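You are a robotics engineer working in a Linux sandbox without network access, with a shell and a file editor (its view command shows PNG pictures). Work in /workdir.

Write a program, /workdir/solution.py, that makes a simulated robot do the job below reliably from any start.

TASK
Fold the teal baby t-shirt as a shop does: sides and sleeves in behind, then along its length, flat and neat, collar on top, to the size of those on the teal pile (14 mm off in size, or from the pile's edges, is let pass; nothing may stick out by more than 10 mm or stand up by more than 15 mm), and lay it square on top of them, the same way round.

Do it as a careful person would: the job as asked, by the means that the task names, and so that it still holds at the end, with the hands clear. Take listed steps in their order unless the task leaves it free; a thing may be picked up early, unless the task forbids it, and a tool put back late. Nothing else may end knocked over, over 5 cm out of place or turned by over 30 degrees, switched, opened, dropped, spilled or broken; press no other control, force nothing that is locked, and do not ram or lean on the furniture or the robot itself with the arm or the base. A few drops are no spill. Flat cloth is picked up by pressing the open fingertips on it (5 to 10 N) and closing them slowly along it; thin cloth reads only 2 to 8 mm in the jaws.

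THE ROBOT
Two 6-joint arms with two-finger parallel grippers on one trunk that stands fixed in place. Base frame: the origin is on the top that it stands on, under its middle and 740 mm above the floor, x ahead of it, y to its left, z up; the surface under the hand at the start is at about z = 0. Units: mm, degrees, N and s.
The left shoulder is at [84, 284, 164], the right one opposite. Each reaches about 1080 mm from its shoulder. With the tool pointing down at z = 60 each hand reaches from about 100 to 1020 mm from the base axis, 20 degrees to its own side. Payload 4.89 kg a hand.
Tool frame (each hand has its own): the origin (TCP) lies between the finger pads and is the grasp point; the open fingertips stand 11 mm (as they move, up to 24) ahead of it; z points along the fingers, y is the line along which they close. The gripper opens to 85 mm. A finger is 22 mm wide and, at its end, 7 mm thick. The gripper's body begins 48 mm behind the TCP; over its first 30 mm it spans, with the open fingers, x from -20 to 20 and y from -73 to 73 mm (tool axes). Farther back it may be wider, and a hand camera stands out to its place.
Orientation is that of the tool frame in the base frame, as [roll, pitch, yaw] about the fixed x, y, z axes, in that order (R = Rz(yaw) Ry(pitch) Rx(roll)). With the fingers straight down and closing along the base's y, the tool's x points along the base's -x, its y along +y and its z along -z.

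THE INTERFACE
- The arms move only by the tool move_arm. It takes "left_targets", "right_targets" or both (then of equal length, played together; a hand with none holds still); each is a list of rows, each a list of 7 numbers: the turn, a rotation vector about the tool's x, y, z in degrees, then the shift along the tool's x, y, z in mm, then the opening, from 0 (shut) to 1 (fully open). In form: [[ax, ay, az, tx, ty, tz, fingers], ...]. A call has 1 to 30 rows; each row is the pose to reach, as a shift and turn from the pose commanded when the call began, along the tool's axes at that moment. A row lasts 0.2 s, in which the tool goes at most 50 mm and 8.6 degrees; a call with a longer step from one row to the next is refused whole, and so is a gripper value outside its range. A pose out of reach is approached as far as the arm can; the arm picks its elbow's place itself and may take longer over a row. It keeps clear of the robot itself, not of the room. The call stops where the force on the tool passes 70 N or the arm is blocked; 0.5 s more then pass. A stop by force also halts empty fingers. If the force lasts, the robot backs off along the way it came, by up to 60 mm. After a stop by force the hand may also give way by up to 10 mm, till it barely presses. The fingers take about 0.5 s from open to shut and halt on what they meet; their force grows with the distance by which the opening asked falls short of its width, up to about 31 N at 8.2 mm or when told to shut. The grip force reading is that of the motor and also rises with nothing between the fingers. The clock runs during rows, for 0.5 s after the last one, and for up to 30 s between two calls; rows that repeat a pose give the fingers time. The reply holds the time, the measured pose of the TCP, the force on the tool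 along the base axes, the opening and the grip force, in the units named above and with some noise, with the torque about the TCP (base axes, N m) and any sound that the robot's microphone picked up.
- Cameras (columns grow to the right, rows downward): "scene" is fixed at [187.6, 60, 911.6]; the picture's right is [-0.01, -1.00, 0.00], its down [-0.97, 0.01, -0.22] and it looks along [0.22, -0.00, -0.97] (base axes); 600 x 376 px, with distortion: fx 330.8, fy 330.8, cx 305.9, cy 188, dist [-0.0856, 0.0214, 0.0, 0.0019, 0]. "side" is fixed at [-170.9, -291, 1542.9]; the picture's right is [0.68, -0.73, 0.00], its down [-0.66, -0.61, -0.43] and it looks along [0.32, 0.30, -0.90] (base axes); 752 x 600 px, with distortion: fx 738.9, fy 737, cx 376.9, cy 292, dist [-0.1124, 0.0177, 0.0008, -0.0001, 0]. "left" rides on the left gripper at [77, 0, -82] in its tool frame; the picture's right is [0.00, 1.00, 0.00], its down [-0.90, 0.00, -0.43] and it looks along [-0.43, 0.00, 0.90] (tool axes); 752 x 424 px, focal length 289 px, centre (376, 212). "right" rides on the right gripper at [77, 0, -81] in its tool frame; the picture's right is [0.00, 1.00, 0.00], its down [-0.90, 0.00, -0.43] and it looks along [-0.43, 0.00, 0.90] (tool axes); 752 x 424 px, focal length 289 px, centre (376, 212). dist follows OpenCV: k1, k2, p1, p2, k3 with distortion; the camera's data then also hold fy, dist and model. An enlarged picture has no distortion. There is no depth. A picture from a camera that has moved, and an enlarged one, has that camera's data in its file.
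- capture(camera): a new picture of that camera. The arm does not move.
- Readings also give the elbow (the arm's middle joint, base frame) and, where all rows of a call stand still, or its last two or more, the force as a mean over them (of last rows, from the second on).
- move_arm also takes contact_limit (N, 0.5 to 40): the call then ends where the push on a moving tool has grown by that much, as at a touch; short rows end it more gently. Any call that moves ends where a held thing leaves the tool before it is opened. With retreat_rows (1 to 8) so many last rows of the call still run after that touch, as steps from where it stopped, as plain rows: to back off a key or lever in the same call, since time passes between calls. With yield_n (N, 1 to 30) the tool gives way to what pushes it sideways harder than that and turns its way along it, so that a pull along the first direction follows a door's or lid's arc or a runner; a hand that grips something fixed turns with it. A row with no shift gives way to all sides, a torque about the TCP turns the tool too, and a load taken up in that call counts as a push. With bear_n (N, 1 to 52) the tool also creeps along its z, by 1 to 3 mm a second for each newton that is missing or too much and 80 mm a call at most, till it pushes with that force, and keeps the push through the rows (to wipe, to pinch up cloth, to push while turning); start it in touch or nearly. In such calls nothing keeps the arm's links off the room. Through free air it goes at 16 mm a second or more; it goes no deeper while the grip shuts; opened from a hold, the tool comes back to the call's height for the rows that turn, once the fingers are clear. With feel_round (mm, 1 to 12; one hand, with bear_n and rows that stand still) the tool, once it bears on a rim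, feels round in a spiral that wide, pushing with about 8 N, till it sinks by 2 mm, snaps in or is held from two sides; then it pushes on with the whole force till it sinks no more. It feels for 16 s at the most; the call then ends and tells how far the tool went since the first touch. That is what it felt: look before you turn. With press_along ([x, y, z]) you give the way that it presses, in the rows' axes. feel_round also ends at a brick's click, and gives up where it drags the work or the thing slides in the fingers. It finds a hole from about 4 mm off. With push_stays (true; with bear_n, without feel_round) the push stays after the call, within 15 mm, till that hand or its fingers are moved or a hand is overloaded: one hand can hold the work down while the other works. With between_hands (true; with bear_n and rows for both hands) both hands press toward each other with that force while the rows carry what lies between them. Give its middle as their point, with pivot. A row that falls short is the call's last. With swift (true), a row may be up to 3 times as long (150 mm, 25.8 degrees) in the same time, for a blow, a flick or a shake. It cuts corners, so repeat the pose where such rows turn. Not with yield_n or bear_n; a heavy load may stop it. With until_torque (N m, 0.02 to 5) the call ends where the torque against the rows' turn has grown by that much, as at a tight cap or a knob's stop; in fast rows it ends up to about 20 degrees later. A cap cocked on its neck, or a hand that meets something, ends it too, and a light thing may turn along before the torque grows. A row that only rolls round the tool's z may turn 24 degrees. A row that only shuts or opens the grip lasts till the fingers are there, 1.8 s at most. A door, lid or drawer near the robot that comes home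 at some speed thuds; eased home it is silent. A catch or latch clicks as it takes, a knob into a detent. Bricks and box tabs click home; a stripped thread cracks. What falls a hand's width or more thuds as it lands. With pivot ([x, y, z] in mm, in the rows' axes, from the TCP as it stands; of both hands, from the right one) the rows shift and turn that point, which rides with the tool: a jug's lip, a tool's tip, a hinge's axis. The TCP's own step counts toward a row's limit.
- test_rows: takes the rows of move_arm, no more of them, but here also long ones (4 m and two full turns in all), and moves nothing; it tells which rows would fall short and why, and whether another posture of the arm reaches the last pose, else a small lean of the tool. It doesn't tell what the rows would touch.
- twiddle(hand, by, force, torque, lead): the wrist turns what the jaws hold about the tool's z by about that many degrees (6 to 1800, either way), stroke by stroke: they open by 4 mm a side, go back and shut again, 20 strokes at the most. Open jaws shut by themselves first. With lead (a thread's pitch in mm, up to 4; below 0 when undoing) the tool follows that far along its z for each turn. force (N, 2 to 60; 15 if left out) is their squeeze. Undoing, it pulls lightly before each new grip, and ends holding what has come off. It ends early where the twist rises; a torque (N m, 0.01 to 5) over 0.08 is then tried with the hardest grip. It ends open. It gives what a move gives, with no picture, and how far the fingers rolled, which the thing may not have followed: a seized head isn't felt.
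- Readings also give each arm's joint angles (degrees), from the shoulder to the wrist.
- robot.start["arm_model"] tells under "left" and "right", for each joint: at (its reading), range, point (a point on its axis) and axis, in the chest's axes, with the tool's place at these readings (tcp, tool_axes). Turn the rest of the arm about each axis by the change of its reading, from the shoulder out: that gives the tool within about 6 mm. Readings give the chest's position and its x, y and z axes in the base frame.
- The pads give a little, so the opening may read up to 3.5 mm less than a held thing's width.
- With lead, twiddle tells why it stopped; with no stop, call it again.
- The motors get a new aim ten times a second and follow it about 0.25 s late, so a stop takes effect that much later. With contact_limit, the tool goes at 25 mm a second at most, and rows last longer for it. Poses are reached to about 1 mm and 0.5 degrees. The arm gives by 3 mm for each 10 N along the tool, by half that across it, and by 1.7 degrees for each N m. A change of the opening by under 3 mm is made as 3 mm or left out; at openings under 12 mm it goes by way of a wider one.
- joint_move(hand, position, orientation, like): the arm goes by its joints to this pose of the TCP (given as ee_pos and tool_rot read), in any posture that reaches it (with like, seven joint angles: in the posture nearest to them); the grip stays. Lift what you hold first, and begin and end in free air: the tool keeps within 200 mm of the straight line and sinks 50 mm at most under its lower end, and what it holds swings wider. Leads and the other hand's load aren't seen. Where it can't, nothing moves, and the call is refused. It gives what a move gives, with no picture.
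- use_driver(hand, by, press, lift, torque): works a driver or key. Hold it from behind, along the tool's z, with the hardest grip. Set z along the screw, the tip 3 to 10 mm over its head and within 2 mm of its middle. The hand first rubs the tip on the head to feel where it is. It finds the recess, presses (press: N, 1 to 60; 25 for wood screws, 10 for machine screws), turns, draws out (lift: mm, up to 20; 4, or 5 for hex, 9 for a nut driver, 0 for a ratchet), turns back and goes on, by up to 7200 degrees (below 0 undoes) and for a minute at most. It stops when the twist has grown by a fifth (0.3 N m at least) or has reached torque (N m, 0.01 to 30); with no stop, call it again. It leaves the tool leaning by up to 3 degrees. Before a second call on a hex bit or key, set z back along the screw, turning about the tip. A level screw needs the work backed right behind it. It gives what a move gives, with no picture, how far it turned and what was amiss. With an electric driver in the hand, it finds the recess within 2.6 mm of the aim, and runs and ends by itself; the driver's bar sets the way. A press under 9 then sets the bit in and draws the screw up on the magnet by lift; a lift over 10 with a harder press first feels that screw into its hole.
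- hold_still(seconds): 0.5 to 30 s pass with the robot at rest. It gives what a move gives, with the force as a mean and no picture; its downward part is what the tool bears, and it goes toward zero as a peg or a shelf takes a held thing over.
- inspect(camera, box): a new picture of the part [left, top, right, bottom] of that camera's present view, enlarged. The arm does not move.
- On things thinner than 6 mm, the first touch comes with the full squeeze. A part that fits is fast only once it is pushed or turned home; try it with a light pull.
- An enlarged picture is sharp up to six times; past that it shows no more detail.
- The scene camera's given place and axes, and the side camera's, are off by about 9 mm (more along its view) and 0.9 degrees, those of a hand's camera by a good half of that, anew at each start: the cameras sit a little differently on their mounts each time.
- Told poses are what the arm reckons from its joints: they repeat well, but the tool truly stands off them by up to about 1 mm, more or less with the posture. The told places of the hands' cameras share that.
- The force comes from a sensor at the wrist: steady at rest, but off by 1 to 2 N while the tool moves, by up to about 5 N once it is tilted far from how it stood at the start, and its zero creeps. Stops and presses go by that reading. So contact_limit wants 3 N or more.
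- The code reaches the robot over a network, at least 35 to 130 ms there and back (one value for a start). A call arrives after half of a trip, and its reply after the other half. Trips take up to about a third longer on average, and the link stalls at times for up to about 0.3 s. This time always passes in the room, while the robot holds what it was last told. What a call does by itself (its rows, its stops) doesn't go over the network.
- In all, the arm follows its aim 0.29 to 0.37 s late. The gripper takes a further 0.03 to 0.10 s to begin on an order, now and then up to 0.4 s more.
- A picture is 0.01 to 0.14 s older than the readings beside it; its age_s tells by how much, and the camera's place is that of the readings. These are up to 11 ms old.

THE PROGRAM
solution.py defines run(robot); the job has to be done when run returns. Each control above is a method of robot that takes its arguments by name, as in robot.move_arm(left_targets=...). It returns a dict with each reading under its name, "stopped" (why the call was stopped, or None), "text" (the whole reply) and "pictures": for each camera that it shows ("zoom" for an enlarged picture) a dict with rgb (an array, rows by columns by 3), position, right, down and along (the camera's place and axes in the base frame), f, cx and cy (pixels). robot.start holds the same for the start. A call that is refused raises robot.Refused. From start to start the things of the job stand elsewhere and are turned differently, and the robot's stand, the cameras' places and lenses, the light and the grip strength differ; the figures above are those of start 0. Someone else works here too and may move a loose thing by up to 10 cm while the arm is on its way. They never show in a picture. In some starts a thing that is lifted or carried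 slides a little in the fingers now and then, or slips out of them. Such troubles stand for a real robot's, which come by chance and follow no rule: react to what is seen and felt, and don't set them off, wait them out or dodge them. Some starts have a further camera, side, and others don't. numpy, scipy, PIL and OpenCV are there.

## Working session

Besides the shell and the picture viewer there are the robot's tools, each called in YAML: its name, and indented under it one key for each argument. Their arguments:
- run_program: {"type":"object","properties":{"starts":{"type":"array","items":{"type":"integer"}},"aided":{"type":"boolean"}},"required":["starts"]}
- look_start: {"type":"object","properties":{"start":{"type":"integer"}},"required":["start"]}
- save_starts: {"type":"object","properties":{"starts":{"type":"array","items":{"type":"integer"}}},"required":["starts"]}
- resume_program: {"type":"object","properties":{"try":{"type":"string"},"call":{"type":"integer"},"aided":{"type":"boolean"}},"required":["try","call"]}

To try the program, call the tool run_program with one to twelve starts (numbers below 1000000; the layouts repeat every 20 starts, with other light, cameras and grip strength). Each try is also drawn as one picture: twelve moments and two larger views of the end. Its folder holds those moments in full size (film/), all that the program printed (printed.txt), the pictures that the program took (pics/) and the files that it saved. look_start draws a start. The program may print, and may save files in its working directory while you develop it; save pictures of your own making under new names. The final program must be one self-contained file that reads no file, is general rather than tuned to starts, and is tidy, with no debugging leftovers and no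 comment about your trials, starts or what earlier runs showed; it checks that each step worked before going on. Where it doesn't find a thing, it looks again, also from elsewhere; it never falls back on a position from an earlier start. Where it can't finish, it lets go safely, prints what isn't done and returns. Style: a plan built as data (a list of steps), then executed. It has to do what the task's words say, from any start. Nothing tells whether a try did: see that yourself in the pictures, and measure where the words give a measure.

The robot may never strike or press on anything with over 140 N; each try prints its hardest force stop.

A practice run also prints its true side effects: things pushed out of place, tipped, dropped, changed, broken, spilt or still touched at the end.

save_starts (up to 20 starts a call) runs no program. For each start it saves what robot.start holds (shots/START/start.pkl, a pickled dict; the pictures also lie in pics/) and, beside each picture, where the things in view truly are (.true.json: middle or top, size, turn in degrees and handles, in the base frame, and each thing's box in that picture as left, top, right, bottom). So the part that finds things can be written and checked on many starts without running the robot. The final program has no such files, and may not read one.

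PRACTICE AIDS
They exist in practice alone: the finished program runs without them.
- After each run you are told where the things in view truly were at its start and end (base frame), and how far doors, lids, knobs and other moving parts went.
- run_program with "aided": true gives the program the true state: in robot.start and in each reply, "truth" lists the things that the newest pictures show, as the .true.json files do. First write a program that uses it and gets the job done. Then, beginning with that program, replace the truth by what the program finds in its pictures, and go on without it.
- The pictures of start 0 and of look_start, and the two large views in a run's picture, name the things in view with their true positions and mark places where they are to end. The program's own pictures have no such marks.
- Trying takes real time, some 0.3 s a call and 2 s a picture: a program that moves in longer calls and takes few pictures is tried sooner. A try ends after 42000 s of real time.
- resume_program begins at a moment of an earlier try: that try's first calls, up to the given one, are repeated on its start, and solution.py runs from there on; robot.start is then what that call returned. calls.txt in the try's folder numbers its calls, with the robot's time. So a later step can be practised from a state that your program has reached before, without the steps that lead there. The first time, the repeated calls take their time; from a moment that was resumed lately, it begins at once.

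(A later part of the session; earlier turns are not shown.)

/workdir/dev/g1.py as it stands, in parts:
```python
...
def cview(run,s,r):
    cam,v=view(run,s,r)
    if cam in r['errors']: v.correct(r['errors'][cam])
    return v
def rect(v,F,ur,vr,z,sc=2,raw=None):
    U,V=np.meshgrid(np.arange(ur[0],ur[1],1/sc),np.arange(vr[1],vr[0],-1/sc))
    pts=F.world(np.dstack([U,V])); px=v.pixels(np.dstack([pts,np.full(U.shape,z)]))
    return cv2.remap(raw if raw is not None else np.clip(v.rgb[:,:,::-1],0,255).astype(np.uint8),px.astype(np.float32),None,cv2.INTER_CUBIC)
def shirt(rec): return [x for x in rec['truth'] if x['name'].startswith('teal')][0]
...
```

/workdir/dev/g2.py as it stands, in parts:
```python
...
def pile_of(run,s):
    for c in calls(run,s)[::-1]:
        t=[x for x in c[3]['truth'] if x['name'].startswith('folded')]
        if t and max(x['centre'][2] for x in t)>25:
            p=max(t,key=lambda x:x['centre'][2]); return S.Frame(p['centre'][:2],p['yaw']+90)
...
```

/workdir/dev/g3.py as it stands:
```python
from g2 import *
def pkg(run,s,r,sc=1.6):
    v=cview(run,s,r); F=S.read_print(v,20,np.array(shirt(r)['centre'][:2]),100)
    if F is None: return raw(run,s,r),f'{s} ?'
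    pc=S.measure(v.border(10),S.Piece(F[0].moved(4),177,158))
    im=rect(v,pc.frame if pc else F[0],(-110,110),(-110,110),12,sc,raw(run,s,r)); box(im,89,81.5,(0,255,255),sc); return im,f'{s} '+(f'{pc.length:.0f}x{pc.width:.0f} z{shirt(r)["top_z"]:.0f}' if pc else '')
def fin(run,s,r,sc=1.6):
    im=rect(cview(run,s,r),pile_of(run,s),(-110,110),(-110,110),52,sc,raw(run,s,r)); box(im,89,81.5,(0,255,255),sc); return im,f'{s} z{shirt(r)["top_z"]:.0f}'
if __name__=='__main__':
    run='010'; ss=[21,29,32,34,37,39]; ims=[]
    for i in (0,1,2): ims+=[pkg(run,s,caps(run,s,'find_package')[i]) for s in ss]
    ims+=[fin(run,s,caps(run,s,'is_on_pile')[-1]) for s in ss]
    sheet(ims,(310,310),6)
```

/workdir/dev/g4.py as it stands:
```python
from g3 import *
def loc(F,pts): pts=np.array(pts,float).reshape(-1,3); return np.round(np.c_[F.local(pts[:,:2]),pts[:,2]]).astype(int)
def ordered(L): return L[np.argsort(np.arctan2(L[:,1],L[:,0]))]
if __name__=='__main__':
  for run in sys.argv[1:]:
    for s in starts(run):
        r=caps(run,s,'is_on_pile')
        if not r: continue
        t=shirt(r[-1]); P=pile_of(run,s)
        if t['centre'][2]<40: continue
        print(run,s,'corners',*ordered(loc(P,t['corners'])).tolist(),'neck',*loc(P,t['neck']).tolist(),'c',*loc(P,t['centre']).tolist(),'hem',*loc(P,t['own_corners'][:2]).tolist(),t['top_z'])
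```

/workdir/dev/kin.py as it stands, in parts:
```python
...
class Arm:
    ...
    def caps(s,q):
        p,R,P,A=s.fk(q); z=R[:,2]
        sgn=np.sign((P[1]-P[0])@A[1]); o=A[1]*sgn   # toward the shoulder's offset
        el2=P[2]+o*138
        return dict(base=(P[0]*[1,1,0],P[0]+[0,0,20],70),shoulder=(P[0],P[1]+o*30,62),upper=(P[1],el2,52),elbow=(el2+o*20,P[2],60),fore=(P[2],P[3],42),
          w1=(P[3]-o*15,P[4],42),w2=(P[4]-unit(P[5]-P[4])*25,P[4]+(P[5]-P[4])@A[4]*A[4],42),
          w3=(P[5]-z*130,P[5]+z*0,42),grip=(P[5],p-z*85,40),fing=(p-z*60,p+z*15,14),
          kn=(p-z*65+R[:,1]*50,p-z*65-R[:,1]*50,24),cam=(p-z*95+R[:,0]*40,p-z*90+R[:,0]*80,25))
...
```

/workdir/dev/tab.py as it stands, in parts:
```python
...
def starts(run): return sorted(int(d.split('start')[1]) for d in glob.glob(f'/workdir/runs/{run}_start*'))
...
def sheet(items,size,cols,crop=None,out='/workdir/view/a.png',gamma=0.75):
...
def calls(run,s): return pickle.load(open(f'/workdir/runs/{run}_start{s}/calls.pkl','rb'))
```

run_program:
  starts: [0,2,3,4,6,7,8,11,13,15,16,18]
  aided: true

```text
start 0: the program ran to its end; ended at 178 s after 93 calls; force stops 0; side effects: none; picture: runs/011_start0/film.png
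truly, at the start (base frame, mm): teal baby t-shirt middle [295.0, 38.0, 2.0], its own corners (two of the hem, then the upper outer ends) [[103.0, -84.0, 2.0], [123.0, 185.0, 5.0], [397.0, 240.0, 3.0], [367.0, -177.0, 3.0]], the middle of its top edge [455.0, 26.0, 2.0], 100% lying open; parcel tape middle [567.0, 460.0, 24.0], turned -86.0 degrees; ribbon spool middle [563.0, 332.0, 573.0], turned -80.0 degrees; twine ball middle [550.0, -122.0, 597.0], turned -95.0 degrees; twine ball middle [548.0, -24.0, 597.0], turned -87.0 degrees; twine ball middle [548.0, -214.0, 597.0], turned -92.0 degrees; ribbon spool middle [564.0, 213.0, 573.0], turned -100.0 degrees; ribbon spool middle [561.0, 86.0, 573.0], turned -83.0 degrees; folded teal baby t-shirt middle [273.0, -330.0, 30.0], turned -117.0 degrees; folded teal baby t-shirt middle [271.0, -327.0, 10.0], turned -120.0 degrees
truly, at the end (base frame, mm): teal baby t-shirt middle [261.0, -326.0, 51.0], its own corners (two of the hem, then the upper outer ends) [[368.0, -329.0, 55.0], [329.0, -398.0, 54.0], [272.0, -291.0, 61.0], [249.0, -287.0, 47.0]], the middle of its top edge [331.0, -349.0, 51.0], 31% lying open; folded teal baby t-shirt middle [273.0, -330.0, 30.0], turned -117.0 degrees; folded teal baby t-shirt middle [271.0, -327.0, 10.0], turned -120.0 degrees; parcel tape middle [567.0, 460.0, 24.0], turned -86.0 degrees; ribbon spool middle [563.0, 332.0, 573.0], turned -80.0 degrees; parcel middle [562.0, -490.0, 50.0], turned -86.0 degrees; ribbon spool middle [564.0, 213.0, 573.0], turned -100.0 degrees
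Stopped: it does not come out right. Not done: have it the size of the pile.

start 2: the program ran to its end; ended at 167 s after 89 calls; force stops 0; side effects: none; picture: runs/011_start2/film.png
truly, at the start (base frame, mm): teal baby t-shirt middle [366.0, 76.0, 2.0], its own corners (two of the hem, then the upper outer ends) [[162.0, -21.0, 2.0], [214.0, 243.0, 5.0], [493.0, 265.0, 3.0], [413.0, -146.0, 3.0]], the middle of its top edge [524.0, 46.0, 2.0], 100% lying open; folded teal baby t-shirt middle [374.0, -366.0, 30.0], turned -79.0 degrees; folded teal baby t-shirt middle [371.0, -358.0, 10.0], turned -82.0 degrees; parcel tape middle [567.0, 460.0, 24.0], turned -86.0 degrees
truly, at the end (base frame, mm): teal baby t-shirt middle [367.0, -370.0, 53.0], its own corners (two of the hem, then the upper outer ends) [[447.0, -314.0, 50.0], [452.0, -387.0, 49.0], [363.0, -337.0, 63.0], [332.0, -338.0, 49.0]], the middle of its top edge [443.0, -351.0, 55.0], 28% lying open; folded teal baby t-shirt middle [374.0, -366.0, 30.0], turned -79.0 degrees; folded teal baby t-shirt middle [371.0, -358.0, 10.0], turned -82.0 degrees; parcel middle [562.0, -490.0, 50.0], turned -86.0 degrees
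The shirt lies folded on the pile.

start 3: the program ran to its end; ended at 166 s after 90 calls; force stops 0; side effects: none; picture: runs/011_start3/film.png
truly, at the start (base frame, mm): teal baby t-shirt middle [402.0, 82.0, 2.0], its own corners (two of the hem, then the upper outer ends) [[190.0, 4.0, 2.0], [266.0, 262.0, 5.0], [546.0, 257.0, 3.0], [427.0, -144.0, 3.0]], the middle of its top edge [557.0, 36.0, 2.0], 100% lying open; ribbon spool middle [663.0, 332.0, 573.0], turned -80.0 degrees; ribbon spool middle [664.0, 213.0, 573.0], turned -100.0 degrees; parcel tape middle [667.0, 460.0, 24.0], turned -86.0 degrees; twine ball middle [650.0, -122.0, 597.0], turned -95.0 degrees; twine ball middle [648.0, -214.0, 597.0], turned -92.0 degrees; twine ball middle [648.0, -24.0, 597.0], turned -87.0 degrees; ribbon spool middle [661.0, 86.0, 573.0], turned -83.0 degrees; folded teal baby t-shirt middle [366.0, -380.0, 30.0], turned -118.0 degrees; folded teal baby t-shirt middle [364.0, -377.0, 10.0], turned -120.0 degrees; parcel middle [662.0, -490.0, 50.0], turned -86.0 degrees
truly, at the end (base frame, mm): teal baby t-shirt middle [362.0, -379.0, 51.0], its own corners (two of the hem, then the upper outer ends) [[469.0, -385.0, 52.0], [422.0, -445.0, 53.0], [378.0, -349.0, 62.0], [354.0, -339.0, 46.0]], the middle of its top edge [431.0, -406.0, 54.0], 30% lying open; folded teal baby t-shirt middle [366.0, -380.0, 30.0], turned -118.0 degrees; folded teal baby t-shirt middle [364.0, -377.0, 10.0], turned -120.0 degrees; parcel tape middle [667.0, 460.0, 24.0], turned -86.0 degrees
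Stopped: it does not come out right. Not done: have it the size of the pile.

start 4: the program ran to its end; ended at 199 s after 113 calls; force stops 0; side effects: none; picture: runs/011_start4/film.png
truly, at the start (base frame, mm): teal baby t-shirt middle [242.0, 160.0, 2.0], its own corners (two of the hem, then the upper outer ends) [[80.0, 2.0, 2.0], [43.0, 269.0, 5.0], [300.0, 380.0, 3.0], [357.0, -35.0, 3.0]], the middle of its top edge [401.0, 182.0, 2.0], 100% lying open; parcel tape middle [517.0, 510.0, 24.0], turned -86.0 degrees; ribbon spool middle [513.0, 382.0, 573.0], turned -80.0 degrees; ribbon spool middle [514.0, 263.0, 573.0], turned -100.0 degrees; twine ball middle [498.0, 26.0, 597.0], turned -87.0 degrees; twine ball middle [501.0, -72.0, 597.0], turned -95.0 degrees; ribbon spool middle [511.0, 136.0, 573.0], turned -83.0 degrees; folded teal baby t-shirt middle [287.0, -335.0, 30.0], turned -91.0 degrees; twine ball middle [498.0, -163.0, 597.0], turned -92.0 degrees; folded teal baby t-shirt middle [284.0, -334.0, 10.0], turned -94.0 degrees
truly, at the end (base frame, mm): teal baby t-shirt middle [279.0, -337.0, 53.0], its own corners (two of the hem, then the upper outer ends) [[367.0, -302.0, 52.0], [356.0, -371.0, 52.0], [278.0, -309.0, 52.0], [276.0, -336.0, 50.0]], the middle of its top edge [357.0, -336.0, 52.0], 28% lying open; folded teal baby t-shirt middle [287.0, -335.0, 30.0], turned -91.0 degrees; folded teal baby t-shirt middle [284.0, -334.0, 10.0], turned -94.0 degrees; parcel tape middle [517.0, 510.0, 24.0], turned -86.0 degrees; parcel middle [512.0, -440.0, 50.0], turned -86.0 degrees; ribbon spool middle [514.0, 263.0, 573.0], turned -100.0 degrees; ribbon spool middle [513.0, 382.0, 573.0], turned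 -80.0 degrees; ribbon spool middle [511.0, 136.0, 573.0], turned -83.0 degrees
Stopped: it does not come out right. Not done: have it the size of the pile.

start 6: the program ran to its end; ended at 196 s after 111 calls; force stops 0; side effects: none; picture: runs/011_start6/film.png
truly, at the start (base frame, mm): teal baby t-shirt middle [342.0, 63.0, 2.0], its own corners (two of the hem, then the upper outer ends) [[164.0, -78.0, 2.0], [155.0, 191.0, 5.0], [422.0, 275.0, 3.0], [436.0, -143.0, 3.0]], the middle of its top edge [502.0, 68.0, 2.0], 100% lying open; parcel tape middle [567.0, 460.0, 24.0], turned -86.0 degrees; twine ball middle [550.0, -122.0, 597.0], turned -95.0 degrees; folded teal baby t-shirt middle [265.0, -357.0, 30.0], turned -87.0 degrees; folded teal baby t-shirt middle [262.0, -354.0, 10.0], turned -90.0 degrees
truly, at the end (base frame, mm): teal baby t-shirt middle [258.0, -360.0, 52.0], its own corners (two of the hem, then the upper outer ends) [[352.0, -308.0, 53.0], [337.0, -387.0, 56.0], [245.0, -330.0, 59.0], [255.0, -334.0, 45.0]], the middle of its top edge [330.0, -352.0, 55.0], 30% lying open; folded teal baby t-shirt middle [265.0, -358.0, 30.0], turned -87.0 degrees; folded teal baby t-shirt middle [262.0, -354.0, 10.0], turned -90.0 degrees; parcel tape middle [567.0, 460.0, 24.0], turned -86.0 degrees; parcel middle [562.0, -490.0, 50.0], turned -86.0 degrees
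Stopped: it does not come out right. Not done: have it the size of the pile.

start 7: the program ran to its end; ended at 200 s after 110 calls; force stops 0; side effects: none; picture: runs/011_start7/film.png
truly, at the start (base frame, mm): teal baby t-shirt middle [404.0, 120.0, 2.0], its own corners (two of the hem, then the upper outer ends) [[187.0, 55.0, 2.0], [279.0, 308.0, 5.0], [558.0, 286.0, 3.0], [416.0, -107.0, 3.0]], the middle of its top edge [556.0, 65.0, 2.0], 100% lying open; parcel tape middle [667.0, 460.0, 24.0], turned -86.0 degrees; folded teal baby t-shirt middle [314.0, -338.0, 30.0], turned -81.0 degrees; folded teal baby t-shirt middle [312.0, -330.0, 10.0], turned -84.0 degrees
truly, at the end (base frame, mm): teal baby t-shirt middle [307.0, -340.0, 52.0], its own corners (two of the hem, then the upper outer ends) [[387.0, -280.0, 48.0], [397.0, -360.0, 54.0], [301.0, -317.0, 58.0], [298.0, -326.0, 51.0]], the middle of its top edge [378.0, -322.0, 59.0], 30% lying open; folded teal baby t-shirt middle [314.0, -338.0, 30.0], turned -81.0 degrees; folded teal baby t-shirt middle [312.0, -330.0, 10.0], turned -84.0 degrees; parcel tape middle [667.0, 460.0, 24.0], turned -86.0 degrees
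Stopped: it does not come out right. Not done: have it the size of the pile.

start 8: the program ran to its end; ended at 189 s after 118 calls; force stops 0; side effects: none; picture: runs/011_start8/film.png
truly, at the start (base frame, mm): teal baby t-shirt middle [330.0, 85.0, 2.0], its own corners (two of the hem, then the upper outer ends) [[181.0, -87.0, 2.0], [122.0, 176.0, 5.0], [369.0, 308.0, 3.0], [461.0, -100.0, 3.0]], the middle of its top edge [486.0, 120.0, 2.0], 100% lying open; twine ball middle [548.0, -164.0, 597.0], turned -92.0 degrees; parcel tape middle [567.0, 510.0, 24.0], turned -86.0 degrees; folded teal baby t-shirt middle [274.0, -328.0, 30.0], turned -81.0 degrees; folded teal baby t-shirt middle [271.0, -320.0, 10.0], turned -84.0 degrees
truly, at the end (base frame, mm): teal baby t-shirt middle [250.0, -357.0, 56.0], its own corners (two of the hem, then the upper outer ends) [[340.0, -280.0, 55.0], [362.0, -343.0, 55.0], [211.0, -350.0, 79.0], [248.0, -339.0, 60.0]], the middle of its top edge [280.0, -397.0, 76.0], 31% lying open; folded teal baby t-shirt middle [274.0, -328.0, 30.0], turned -81.0 degrees; folded teal baby t-shirt middle [271.0, -320.0, 10.0], turned -84.0 degrees; parcel tape middle [567.0, 510.0, 24.0], turned -86.0 degrees; parcel middle [562.0, -440.0, 50.0], turned -86.0 degrees
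Stopped: the shirt is not to be made out. Not done: lay it square on the pile; take the hands clear; have it the size of the pile.

start 11: the program ran to its end; ended at 190 s after 118 calls; force stops 0; side effects: none; picture: runs/011_start11/film.png
truly, at the start (base frame, mm): teal baby t-shirt middle [372.0, 94.0, 2.0], its own corners (two of the hem, then the upper outer ends) [[167.0, -3.0, 2.0], [219.0, 261.0, 5.0], [498.0, 282.0, 3.0], [417.0, -128.0, 3.0]], the middle of its top edge [529.0, 63.0, 2.0], 100% lying open; parcel tape middle [567.0, 460.0, 24.0], turned -86.0 degrees; folded teal baby t-shirt middle [189.0, -210.0, 30.0], turned -101.0 degrees; folded teal baby t-shirt middle [185.0, -214.0, 10.0], turned -103.0 degrees
truly, at the end (base frame, mm): teal baby t-shirt middle [51.0, -214.0, 24.0], its own corners (two of the hem, then the upper outer ends) [[13.0, -159.0, 38.0], [55.0, -213.0, 53.0], [29.0, -188.0, 14.0], [45.0, -228.0, 23.0]], the middle of its top edge [-50.0, -193.0, 2.0], 28% lying open; folded teal baby t-shirt middle [189.0, -210.0, 30.0], turned -101.0 degrees; folded teal baby t-shirt middle [185.0, -214.0, 10.0], turned -103.0 degrees; parcel tape middle [567.0, 460.0, 24.0], turned -86.0 degrees
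The hands did not come clear: the left hand cannot reach its place
Stopped: the shirt is not to be made out. Not done: lay it square on the pile; take the hands clear; have it the size of the pile.

start 13: the program ran to its end; ended at 186 s after 109 calls; force stops 0; side effects: none; picture: runs/011_start13/film.png
truly, at the start (base frame, mm): teal baby t-shirt middle [342.0, 100.0, 2.0], its own corners (two of the hem, then the upper outer ends) [[166.0, -42.0, 2.0], [154.0, 227.0, 5.0], [420.0, 313.0, 3.0], [438.0, -105.0, 3.0]], the middle of its top edge [502.0, 107.0, 2.0], 100% lying open; parcel tape middle [617.0, 460.0, 24.0], turned -86.0 degrees; folded teal baby t-shirt middle [241.0, -269.0, 30.0], turned -101.0 degrees; folded teal baby t-shirt middle [238.0, -273.0, 10.0], turned -104.0 degrees
truly, at the end (base frame, mm): teal baby t-shirt middle [239.0, -270.0, 51.0], its own corners (two of the hem, then the upper outer ends) [[335.0, -256.0, 54.0], [319.0, -317.0, 54.0], [247.0, -235.0, 55.0], [247.0, -288.0, 54.0]], the middle of its top edge [308.0, -278.0, 52.0], 30% lying open; folded teal baby t-shirt middle [241.0, -269.0, 30.0], turned -101.0 degrees; folded teal baby t-shirt middle [238.0, -273.0, 10.0], turned -104.0 degrees
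The shirt lies folded on the pile.

start 15: the program ran to its end; ended at 208 s after 127 calls; force stops 0; side effects: none; picture: runs/011_start15/film.png
truly, at the start (base frame, mm): teal baby t-shirt middle [382.0, 107.0, 2.0], its own corners (two of the hem, then the upper outer ends) [[218.0, -49.0, 2.0], [184.0, 218.0, 5.0], [443.0, 326.0, 3.0], [495.0, -89.0, 3.0]], the middle of its top edge [541.0, 127.0, 2.0], 100% lying open; parcel tape middle [667.0, 460.0, 24.0], turned -86.0 degrees; folded teal baby t-shirt middle [303.0, -371.0, 30.0], turned -113.0 degrees; folded teal baby t-shirt middle [300.0, -371.0, 10.0], turned -116.0 degrees
truly, at the end (base frame, mm): teal baby t-shirt middle [293.0, -369.0, 51.0], its own corners (two of the hem, then the upper outer ends) [[402.0, -363.0, 50.0], [360.0, -441.0, 47.0], [310.0, -339.0, 55.0], [277.0, -368.0, 50.0]], the middle of its top edge [365.0, -389.0, 56.0], 30% lying open; folded teal baby t-shirt middle [303.0, -371.0, 30.0], turned -113.0 degrees; folded teal baby t-shirt middle [300.0, -371.0, 10.0], turned -116.0 degrees; parcel tape middle [667.0, 460.0, 24.0], turned -86.0 degrees
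Stopped: it does not come out right. Not done: have it the size of the pile.

start 16: the program ran to its end; ended at 227 s after 139 calls; force stops 0; side effects: none; picture: runs/011_start16/film.png
truly, at the start (base frame, mm): teal baby t-shirt middle [345.0, 62.0, 2.0], its own corners (two of the hem, then the upper outer ends) [[145.0, -45.0, 2.0], [184.0, 222.0, 5.0], [462.0, 257.0, 3.0], [401.0, -157.0, 3.0]], the middle of its top edge [504.0, 39.0, 2.0], 100% lying open; folded teal baby t-shirt middle [288.0, -249.0, 30.0], turned -67.0 degrees; folded teal baby t-shirt middle [284.0, -242.0, 10.0], turned -70.0 degrees; parcel tape middle [617.0, 460.0, 24.0], turned -86.0 degrees; ribbon spool middle [613.0, 332.0, 573.0], turned -80.0 degrees; ribbon spool middle [614.0, 213.0, 573.0], turned -100.0 degrees; twine ball middle [601.0, -121.0, 597.0], turned -95.0 degrees; twine ball middle [598.0, -213.0, 597.0], turned -92.0 degrees; twine ball middle [598.0, -24.0, 597.0], turned -87.0 degrees; ribbon spool middle [611.0, 86.0, 573.0], turned -83.0 degrees; parcel middle [612.0, -490.0, 50.0], turned -86.0 degrees
truly, at the end (base frame, mm): teal baby t-shirt middle [268.0, -284.0, 58.0], its own corners (two of the hem, then the upper outer ends) [[347.0, -177.0, 58.0], [370.0, -261.0, 54.0], [247.0, -282.0, 68.0], [248.0, -264.0, 57.0]], the middle of its top edge [306.0, -321.0, 76.0], 32% lying open; folded teal baby t-shirt middle [288.0, -249.0, 30.0], turned -67.0 degrees; folded teal baby t-shirt middle [284.0, -242.0, 10.0], turned -70.0 degrees; parcel tape middle [617.0, 460.0, 24.0], turned -86.0 degrees
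Stopped: the shirt is not to be made out. Not done: lay it square on the pile; take the hands clear; have it the size of the pile.

start 18: the program ran to its end; ended at 213 s after 126 calls; force stops 0; side effects: none; picture: runs/011_start18/film.png
truly, at the start (base frame, mm): teal baby t-shirt middle [297.0, 61.0, 2.0], its own corners (two of the hem, then the upper outer ends) [[78.0, 3.0, 2.0], [178.0, 253.0, 5.0], [456.0, 222.0, 3.0], [301.0, -166.0, 3.0]], the middle of its top edge [447.0, 1.0, 2.0], 100% lying open; parcel tape middle [567.0, 460.0, 24.0], turned -86.0 degrees; folded teal baby t-shirt middle [333.0, -271.0, 30.0], turned -106.0 degrees; folded teal baby t-shirt middle [329.0, -275.0, 10.0], turned -108.0 degrees
truly, at the end (base frame, mm): teal baby t-shirt middle [322.0, -271.0, 52.0], its own corners (two of the hem, then the upper outer ends) [[422.0, -262.0, 54.0], [397.0, -322.0, 53.0], [335.0, -238.0, 63.0], [315.0, -245.0, 45.0]], the middle of its top edge [391.0, -286.0, 55.0], 30% lying open; folded teal baby t-shirt middle [333.0, -271.0, 30.0], turned -106.0 degrees; folded teal baby t-shirt middle [329.0, -275.0, 10.0], turned -108.0 degrees; parcel tape middle [567.0, 460.0, 24.0], turned -86.0 degrees; parcel middle [562.0, -490.0, 50.0], turned -86.0 degrees
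The shirt lies folded on the pile.
```

```bash
cd /workdir/dev; head -c 200 ../runs/011_start0/log.txt; echo; cat > h1.py <<'E'
from g4 import *
import re
run=sys.argv[1]
for s in starts(run):
    L=open(f'/workdir/runs/{run}_start{s}/log.txt').read()
    var=re.findall(r'variant.*',L); ms=re.findall(r'-> measure \(F\([^)]*,([-\d.]+)\), ([\d.]+), ([\d.]+)\)',L)
    zs=[f"{c[1].split('.')[0][:9]}:{shirt(c[3])['top_z']:.0f}" for c in calls(run,s) if c[0]=='capture' and 'take' not in c[1] and any(x['name'].startswith('teal') for x in c[3]['truth'])][10:]
    print(s,*var,'|',*[f'{float(b):.0f}x{float(c):.0f}' for a,b,c in ms]); print('     ',*zs); 
    for l in re.findall(r'!!.*',L)[:4]: print('     ',l[:140])
E
python h1.py 011; grep -n "^<" ../runs/011_start4/log.txt | cut -c1-50
```

```text
/workdir/runs/011_start0 start [437.4, 351.6, 267.4] [376.6, -95.5, 316.2] [{'name': 'teal baby t-shirt', 'centre': [295.0, 38.0, 2.0], 'corners': [[367.0, -177.0, 3.0], [397.0, 240.0, 3.0], [123.0, 1
0 variant 0 back 0 full 0 strip 0 | 354x156 171x166 172x166 175x167 169x154 177x172 177x173
      side_is_i:20 side_is_i:27 is_halved:35 is_turned:33 is_turned:29 lay_on_pi:29 lay_on_pi:240 is_on_pil:69 zp:68 _clear:68
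      !! let_go None
2 variant 1 back 8 full 0 strip 0 | 354x155 169x164 169x163 170x164 168x154 170x166 170x167
      side_is_i:22 side_is_i:27 is_halved:36 is_turned:34 is_turned:30 lay_on_pi:30 lay_on_pi:245 is_on_pil:79 zp:71 _clear:71
3 variant 2 back 16 full 0 strip 0 | 354x158 168x165 169x164 171x166 169x154 170x170 171x170
      side_is_i:21 side_is_i:26 is_halved:36 is_turned:33 is_turned:30 lay_on_pi:30 lay_on_pi:242 is_on_pil:72 zp:69 _clear:69
      !! let_go None
4 variant 3 back 0 full 1 strip 0 | 354x158 168x168 169x165 170x169 170x155 170x175 170x176
      side_is_i:21 side_is_i:29 is_halved:38 is_turned:39 z:32 z:31 z:28 is_turned:28 lay_on_pi:28 lay_on_pi:28 lay_on_pi:238 is_on_pil:75 zp:70 _clear:70
      !! let_go None
6 variant 4 back 8 full 1 strip 0 | 354x158 167x166 169x166 172x168 169x153 170x169 172x169
      side_is_i:17 side_is_i:27 is_halved:34 is_turned:32 z:29 z:29 z:27 is_turned:27 lay_on_pi:27 lay_on_pi:240 is_on_pil:77 zp:72 _clear:72
      !! let_go None
7 variant 5 back 16 full 1 strip 0 | 355x160 170x172 170x169 173x173 171x158 168x177 168x178
      side_is_i:27 side_is_i:32 is_halved:41 is_turned:40 z:31 z:30 z:29 is_turned:29 lay_on_pi:29 lay_on_pi:235 is_on_pil:73 zp:72 _clear:72
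      !! let_go None
8 variant 6 back 0 full 0 strip 1 | 349x161 175x168 176x167 178x169 169x154
      side_is_i:22 side_is_i:31 _halve:28 is_halved:34 is_turned:33 is_turned:29 lay_on_pi:29 lay_on_pi:247 is_on_pil:98 is_on_pil:98 is_on_pil:98 is_on_pil:98 is_on_pil:98 is_on_pil:98 is_on_pil:98 is_on_pil:98 is_on_pil:98
      !! let_go Trouble('the shirt is not to be made out')
      !! let_go Trouble('the shirt is not to be made out')
      !! let_go Trouble('the shirt is not to be made out')
      !! let_go None
11 variant 7 back 8 full 0 strip 1 | 350x162 168x167 171x168 172x169 170x156
      side_is_i:24 side_is_i:31 _halve:28 is_halved:35 is_turned:34 is_turned:33 lay_on_pi:33 lay_on_pi:243 is_on_pil:73 is_on_pil:73 is_on_pil:73 is_on_pil:73 is_on_pil:73 is_on_pil:73 is_on_pil:73 is_on_pil:73 is_on_pil:73
      !! let_go Trouble('the left hand cannot reach its place')
      !! let_go Trouble('the shirt is not to be made out')
      !! let_go Trouble('the shirt is not to be made out')
      !! let_go Trouble('the shirt is not to be made out')
13 variant 8 back 16 full 0 strip 1 | 349x160 169x162 170x163 172x163 169x154 171x164 173x164
      side_is_i:24 side_is_i:26 _halve:25 is_halved:32 is_turned:32 is_turned:31 lay_on_pi:31 lay_on_pi:243 is_on_pil:70 zp:70 _clear:70
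15 variant 9 back 0 full 1 strip 1 | 350x164 169x172 170x170 173x172 170x154 173x174 174x175
      side_is_i:24 side_is_i:26 _halve:26 is_halved:36 is_turned:32 z:29 z:28 z:28 is_turned:28 lay_on_pi:28 lay_on_pi:238 is_on_pil:79 zp:74 _clear:74
      !! let_go None
16 variant 10 back 8 full 1 strip 1 | 350x165 175x176 177x176 181x180 170x155
      side_is_i:28 side_is_i:27 _halve:27 is_halved:36 is_turned:34 z:27 z:27 z:27 is_turned:28 lay_on_pi:28 lay_on_pi:249 is_on_pil:98 is_on_pil:98 is_on_pil:98 is_on_pil:98 is_on_pil:98 is_on_pil:98 is_on_pil:98 is_on_pil:98 is_on_pil:98
      !! let_go Trouble('the shirt is not to be made out')
      !! let_go Trouble('the shirt is not to be made out')
      !! let_go Trouble('the shirt is not to be made out')
      !! let_go None
18 variant 11 back 16 full 1 strip 1 | 350x162 171x165 171x163 173x166 170x155 173x169 175x168
      side_is_i:17 side_is_i:30 _halve:29 is_halved:37 is_turned:33 z:32 z:31 z:31 is_turned:31 lay_on_pi:31 lay_on_pi:240 is_on_pil:80 zp:73 _clear:73
9:<2 place_shirt left> [{'centre': [242.0, 160.0, 
10:<3 place_shirt right> 
27:<9 place_shirt left> [{'centre': [357.0, 60.0, 
28:<10 place_shirt right> 
35:<12 true_cameras right> 
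39:<14 true_cameras right> 
43:<16 true_cameras right> 
47:<18 true_cameras left> [{'centre': [357.0, 60.0
51:<20 true_cameras left> [{'centre': [357.0, 60.0
55:<22 true_cameras left> [{'centre': [357.0, 60.0
67:<24 fold_side.take left> [{'centre': [357.0, 60
68:<25 fold_side.take right> 
89:<32 side_is_in left> [{'centre': [357.0, 37.0, 
97:<34 fold_side.take left> [{'centre': [357.0, 37
98:<35 fold_side.take right> 
119:<42 side_is_in left> [{'centre': [353.0, 55.0,
128:<44 halve.take left> [{'centre': [353.0, 55.0,
129:<45 halve.take right> 
150:<52 is_halved left> [{'centre': [264.0, 50.0, 
168:<59 is_turned.is_halved left> [{'centre': [329
187:<65 z left> [{'centre': [328.0, 22.0, 11.0], '
203:<71 z left> [{'centre': [328.0, 22.0, 11.0], '
222:<78 z left> [{'centre': [329.0, 22.0, 11.0], '
240:<86 is_turned.is_halved left> [{'centre': [328
247:<88 lay_on_pile.measure_pile right> [{'centre'
254:<90 lay_on_pile.measure_pile right> [{'centre'
261:<92 lay_on_pile.take left> [{'centre': [328.0,
262:<93 lay_on_pile.take right> [{'centre': [328.0
279:<99 lay_on_pile.pile_has_moved left> [{'centre
290:<103 is_on_pile.is_halved right> [{'centre': [
309:<109 zp right> 
313:<111 _clear right> 
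```

```bash
cd /workdir/dev; cat > h2.py <<'E'
from g4 import *
def capx(run,s,tag): return [r for r in caps(run,s,tag.split('.')[0]) if f'_{tag}_' in r['file']]
def fin2(run,s,r,sc=1.4):
    im=rect(cview(run,s,r),pile_of(run,s),(-110,110),(-110,110),52,sc,raw(run,s,r)); box(im,89,81.5,(0,255,255),sc); return im,f'{s} z{shirt(r)["top_z"]:.0f}'
if __name__=='__main__':
    run=sys.argv[1]; ss=list(map(int,sys.argv[2:])); ims=[]
    ims+=[pkg(run,s,capx(run,s,'is_halved')[0],1.4) for s in ss]
    ims+=[pkg(run,s,caps(run,s,'is_turned')[-1],1.4) for s in ss]
    ims+=[fin2(run,s,caps(run,s,'is_on_pile')[0]) for s in ss]
    sheet(ims,(308,308),len(ss))
E
python h2.py 011 0 2 3 4 6 7; cp ../view/a.png ../view/b.png;  python h2.py 011 8 16 11 13 15 18
```

```text
(no output)
```

View /workdir/view/b.png

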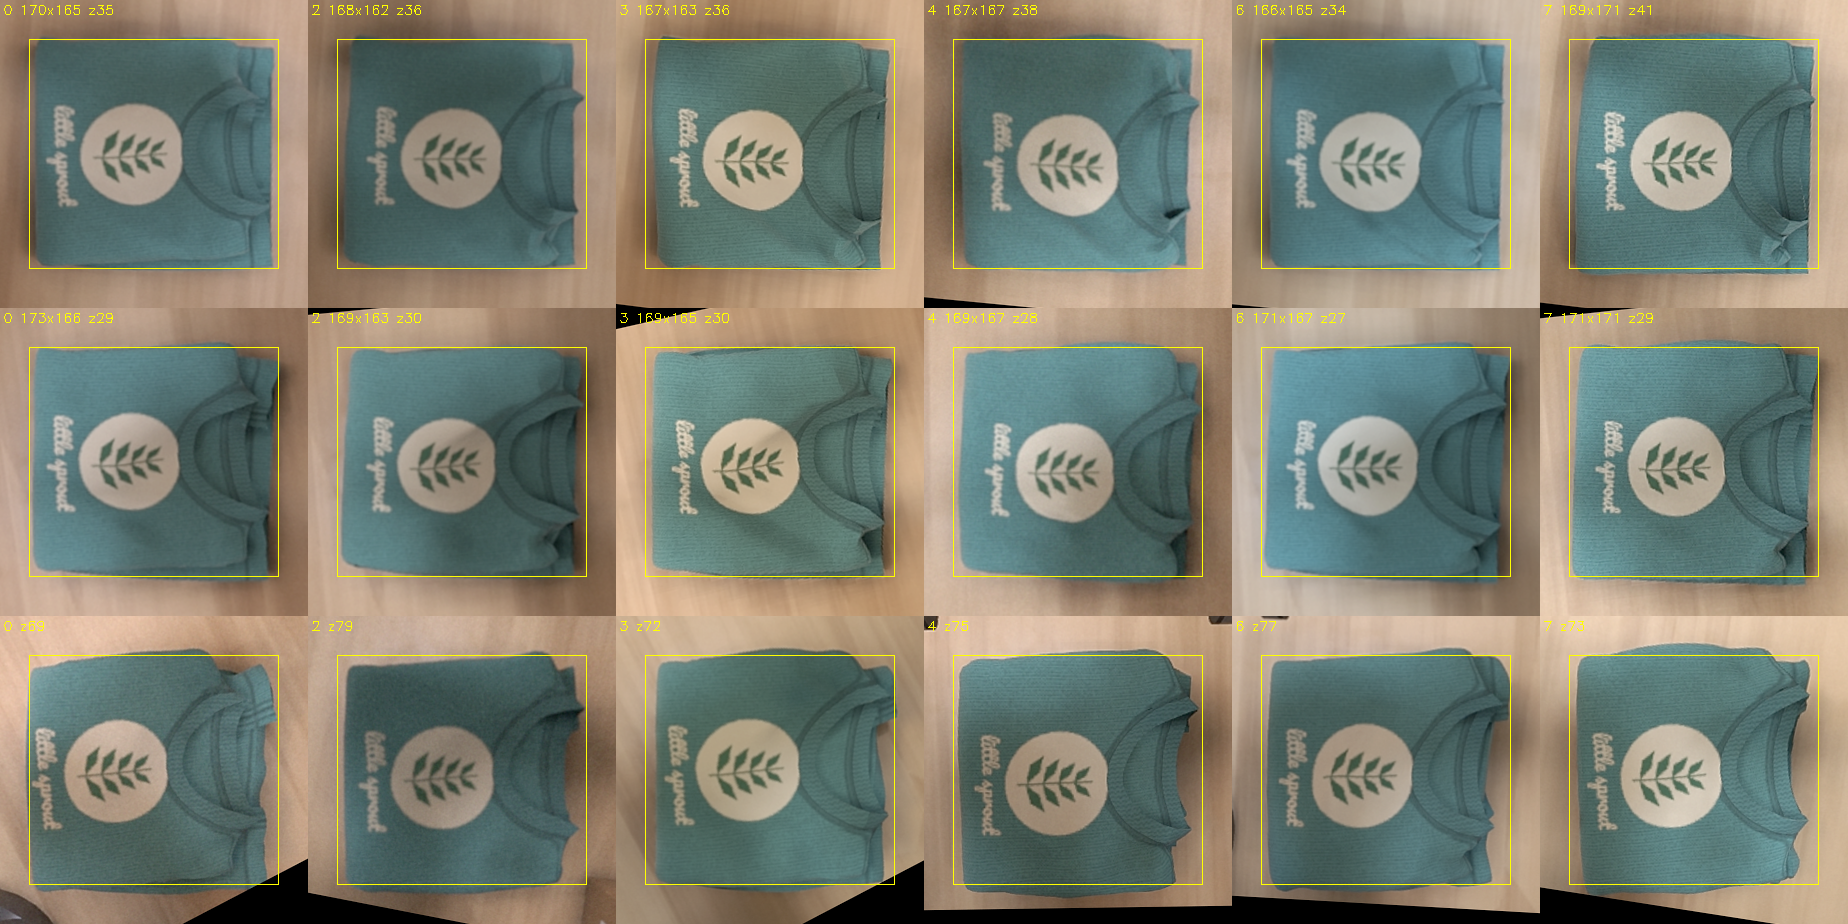

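View /workdir/view/a.png

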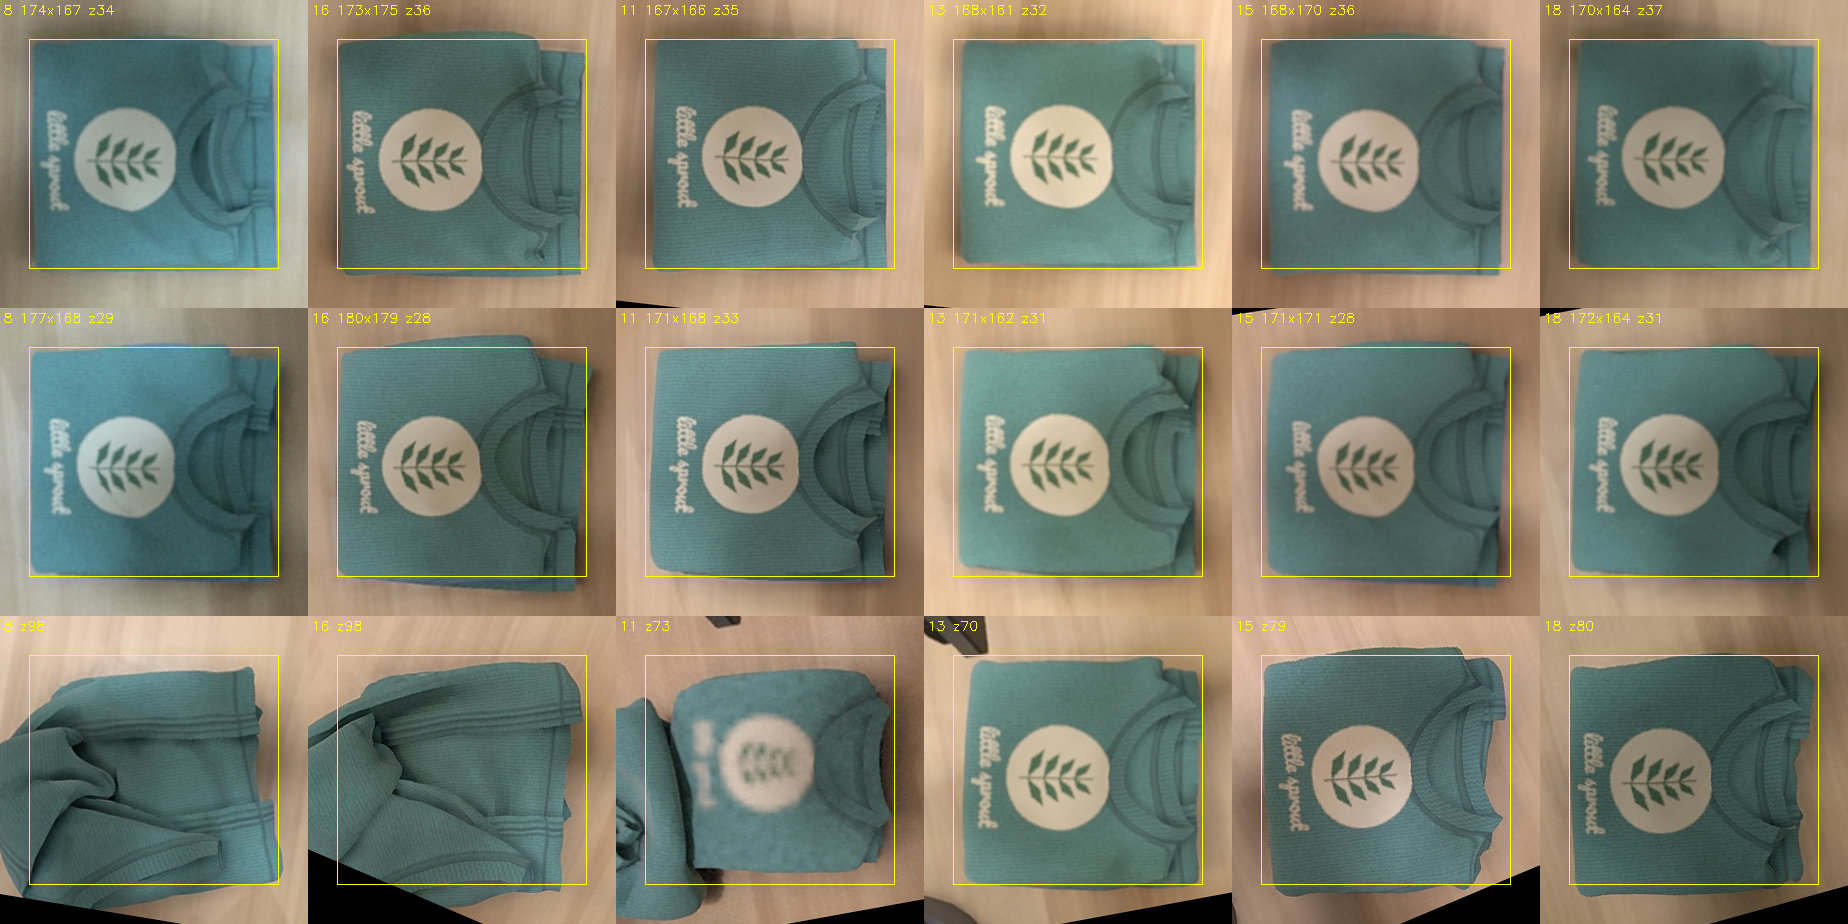

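```bash
cd /workdir/dev; grep -A3 "lay_on_pile" ../runs/011_start11/log.txt | grep -v "^--" | sed -n '/take.press/,$p' | cut -c1-210 | tail -28; python - <<'E'
from g4 import *
for s in starts('011'):
    c=[c for c in calls('011',s) if c[0]=='move_arm' and ('lift' in c[1] or 'bring' in c[1])]
    print(s,[(x[3]['left_grip_width'],x[3]['right_grip_width']) for x in c])
c=[c for c in calls('011',11) if c[0]=='move_arm' and c[1].endswith('.lay')][0]; print(c[3]['text'][:900])
E
python g4.py 011
```

```text
[90 take.press] t=154.4 wall=2868 rows=4 stop=None
[92 lay_on_pile.lift] t=160.5 wall=3451 rows=9 stop=None
     l [315.9, 91.5, 228.7] [-172.0, 5.0, 89.7] F [-0.1, 0.9, -0.2] w 7.8 q [28.2, -10.3, 0.0, 116.0, 100.9, 81.8, -62.8]
     r [309.8, -52.2, 229.2] [171.8, 4.7, -90.9] F [-0.5, 0.1, -0.1] w 8.1 q [33.4, -6.4, 0.0, 112.8, 102.3, 81.5, -56.3]
[93 lay_on_pile.bring] t=163.5 wall=3638 rows=11 stop=None
     l [199.6, -130.6, 225.5] [-151.8, 31.7, 88.3] F [-0.7, 1.6, -1.8] w 7.1 q [44.6, 5.9, 0.0, 110.7, 114.2, 48.7, -56.2]
     r [170.7, -269.0, 226.9] [153.7, -22.1, -94.7] F [-0.1, 0.8, 1.3] w 7.8 q [19.9, -25.5, 0.0, 125.1, 66.3, 97.1, -58.1]
<94 lay_on_pile.pile_has_moved left> [{'centre': [167.0, -208.0, 155.0], 'top_z': 243.0, 'own_corners': [[197.0, -177.0, 232.0], [182.0, -250.0, 203.0], [175.0, -179.0, 156.0], [170.0, -223.0, 157.0]], 'lies_op
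  -> read_print (F(181.6,-199.5,32.7), 36.2)
[95 lay_on_pile.lay] t=165.5 wall=3750 rows=17 stop=None
     l [129.5, -116.1, 184.0] [-136.1, 33.9, 94.0] F [-0.9, 1.4, -0.5] w 7.1 q [45.7, 7.4, 0.0, 119.2, 113.2, 37.9, -60.9]
     r [101.4, -256.1, 203.4] [139.3, -24.9, -90.6] F [2.9, 0.5, 2.5] w 7.8 q [24.7, -22.4, 0.0, 129.4, 60.4, 90.5, -55.1]
  !! let_go Trouble('the left hand cannot reach its place')
0 [(3.9, 7.6), (3.7, 7.6)]
2 [(5.3, 7.6), (5.3, 7.2)]
3 [(5.1, 8.2), (4.7, 7.4)]
4 [(7.6, 8.4), (7.6, 8.4)]
6 [(7.2, 8.0), (7.2, 8.0)]
7 [(6.0, 7.7), (6.0, 7.7)]
8 [(3.6, 7.3), (3.6, 7.3)]
11 [(7.8, 8.1), (7.1, 7.8)]
13 [(7.5, 8.4), (7.5, 8.1)]
15 [(7.2, 8.3), (7.2, 7.9)]
16 [(2.7, 7.1), (2.7, 6.8)]
18 [(6.4, 7.6), (6.4, 7.6)]
t: 165.5
left_ee_pos: [129.5, -116.1, 184.0]
left_tool_rot: [-136.1, 33.9, 94.0]
left_wrist_force: [-0.9, 1.4, -0.5]
left_moment: [-0.22, -0.05, 0.26]
left_grip_width: 7.1
left_finger_force: 10.8
left_joint angles: [45.7, 7.4, 0.0, 119.2, 113.2, 37.9, -60.9]
left_elbow: [92.9, 376.0, 585.9]
right_ee_pos: [101.4, -256.1, 203.4]
right_tool_rot: [139.3, -24.9, -90.6]
right_wrist_force: [2.9, 0.5, 2.5]
right_moment: [0.12, -0.35, 0.11]
right_grip_width: 7.8
right_finger_force: 27.5
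right_joint angles: [24.7, -22.4, 0.0, 129.4, 60.4, 90.5, -55.1]
right_elbow: [-89.9, -480.8, 557.1]
right hand out of reach, approached as far as the arm can: row 5 (row 5: the arm would meet the robot's body; short by 17.0 mm and 0.0 degrees)
left joints allow a turn about the tool's z of: [110.0, -230.0]
right joints allow a turn about the tool's z of: [10.0, -60.0]
the right upper arm leant on something, up to
011 0 corners [-82, -86, 47] [81, -81, 53] [78, 77, 46] [-88, 74, 47] neck [61, 9, 51] c [-13, -2, 51] hem [84, 45, 58] [80, -36, 56] 69.0
011 2 corners [-82, -80, 49] [66, -81, 51] [77, 73, 48] [-79, 72, 48] neck [71, 0, 55] c [-9, -3, 53] hem [80, 39, 56] [71, -38, 51] 79.0
011 3 corners [-81, -76, 48] [80, -78, 56] [84, 76, 46] [-78, 76, 51] neck [69, 8, 56] c [-4, 0, 52] hem [89, 48, 55] [76, -30, 58] 72.0
011 4 corners [-80, -81, 49] [63, -79, 49] [76, 71, 42] [-83, 73, 47] neck [69, -2, 54] c [-9, -2, 53] hem [77, 36, 54] [67, -35, 53] 75.0
011 6 corners [-79, -83, 49] [74, -78, 57] [83, 80, 43] [-78, 77, 44] neck [65, 3, 56] c [-7, -2, 53] hem [88, 45, 52] [70, -34, 57] 77.0
011 7 corners [-77, -88, 43] [71, -79, 49] [77, 76, 61] [-77, 79, 53] neck [65, 6, 59] c [-7, -1, 53] hem [78, 51, 58] [74, -36, 53] 73.0
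011 8 corners [-75, -94, 45] [93, -75, 47] [71, 74, 50] [-119, 3, 61] neck [-5, -69, 76] c [-28, -25, 56] hem [73, 37, 55] [85, -29, 55] 98.0
011 13 corners [-79, -74, 54] [86, -80, 48] [84, 70, 53] [-73, 80, 43] neck [67, 4, 54] c [-3, -1, 52] hem [88, 32, 56] [84, -32, 56] 70.0
011 15 corners [-78, -81, 49] [60, -79, 45] [79, 80, 41] [-85, 72, 55] neck [65, 8, 57] c [-10, -2, 52] hem [85, 46, 52] [75, -46, 51] 79.0
011 16 corners [-101, -79, 65] [69, -86, 47] [74, 75, 43] [-123, 7, 79] neck [-12, -73, 76] c [-32, -24, 58] hem [82, 43, 58] [71, -43, 54] 98.0
011 18 corners [-78, -88, 53] [73, -80, 49] [79, 74, 42] [-85, 72, 54] neck [59, 0, 60] c [-12, -3, 53] hem [81, 34, 54] [75, -33, 55] 80.0
```

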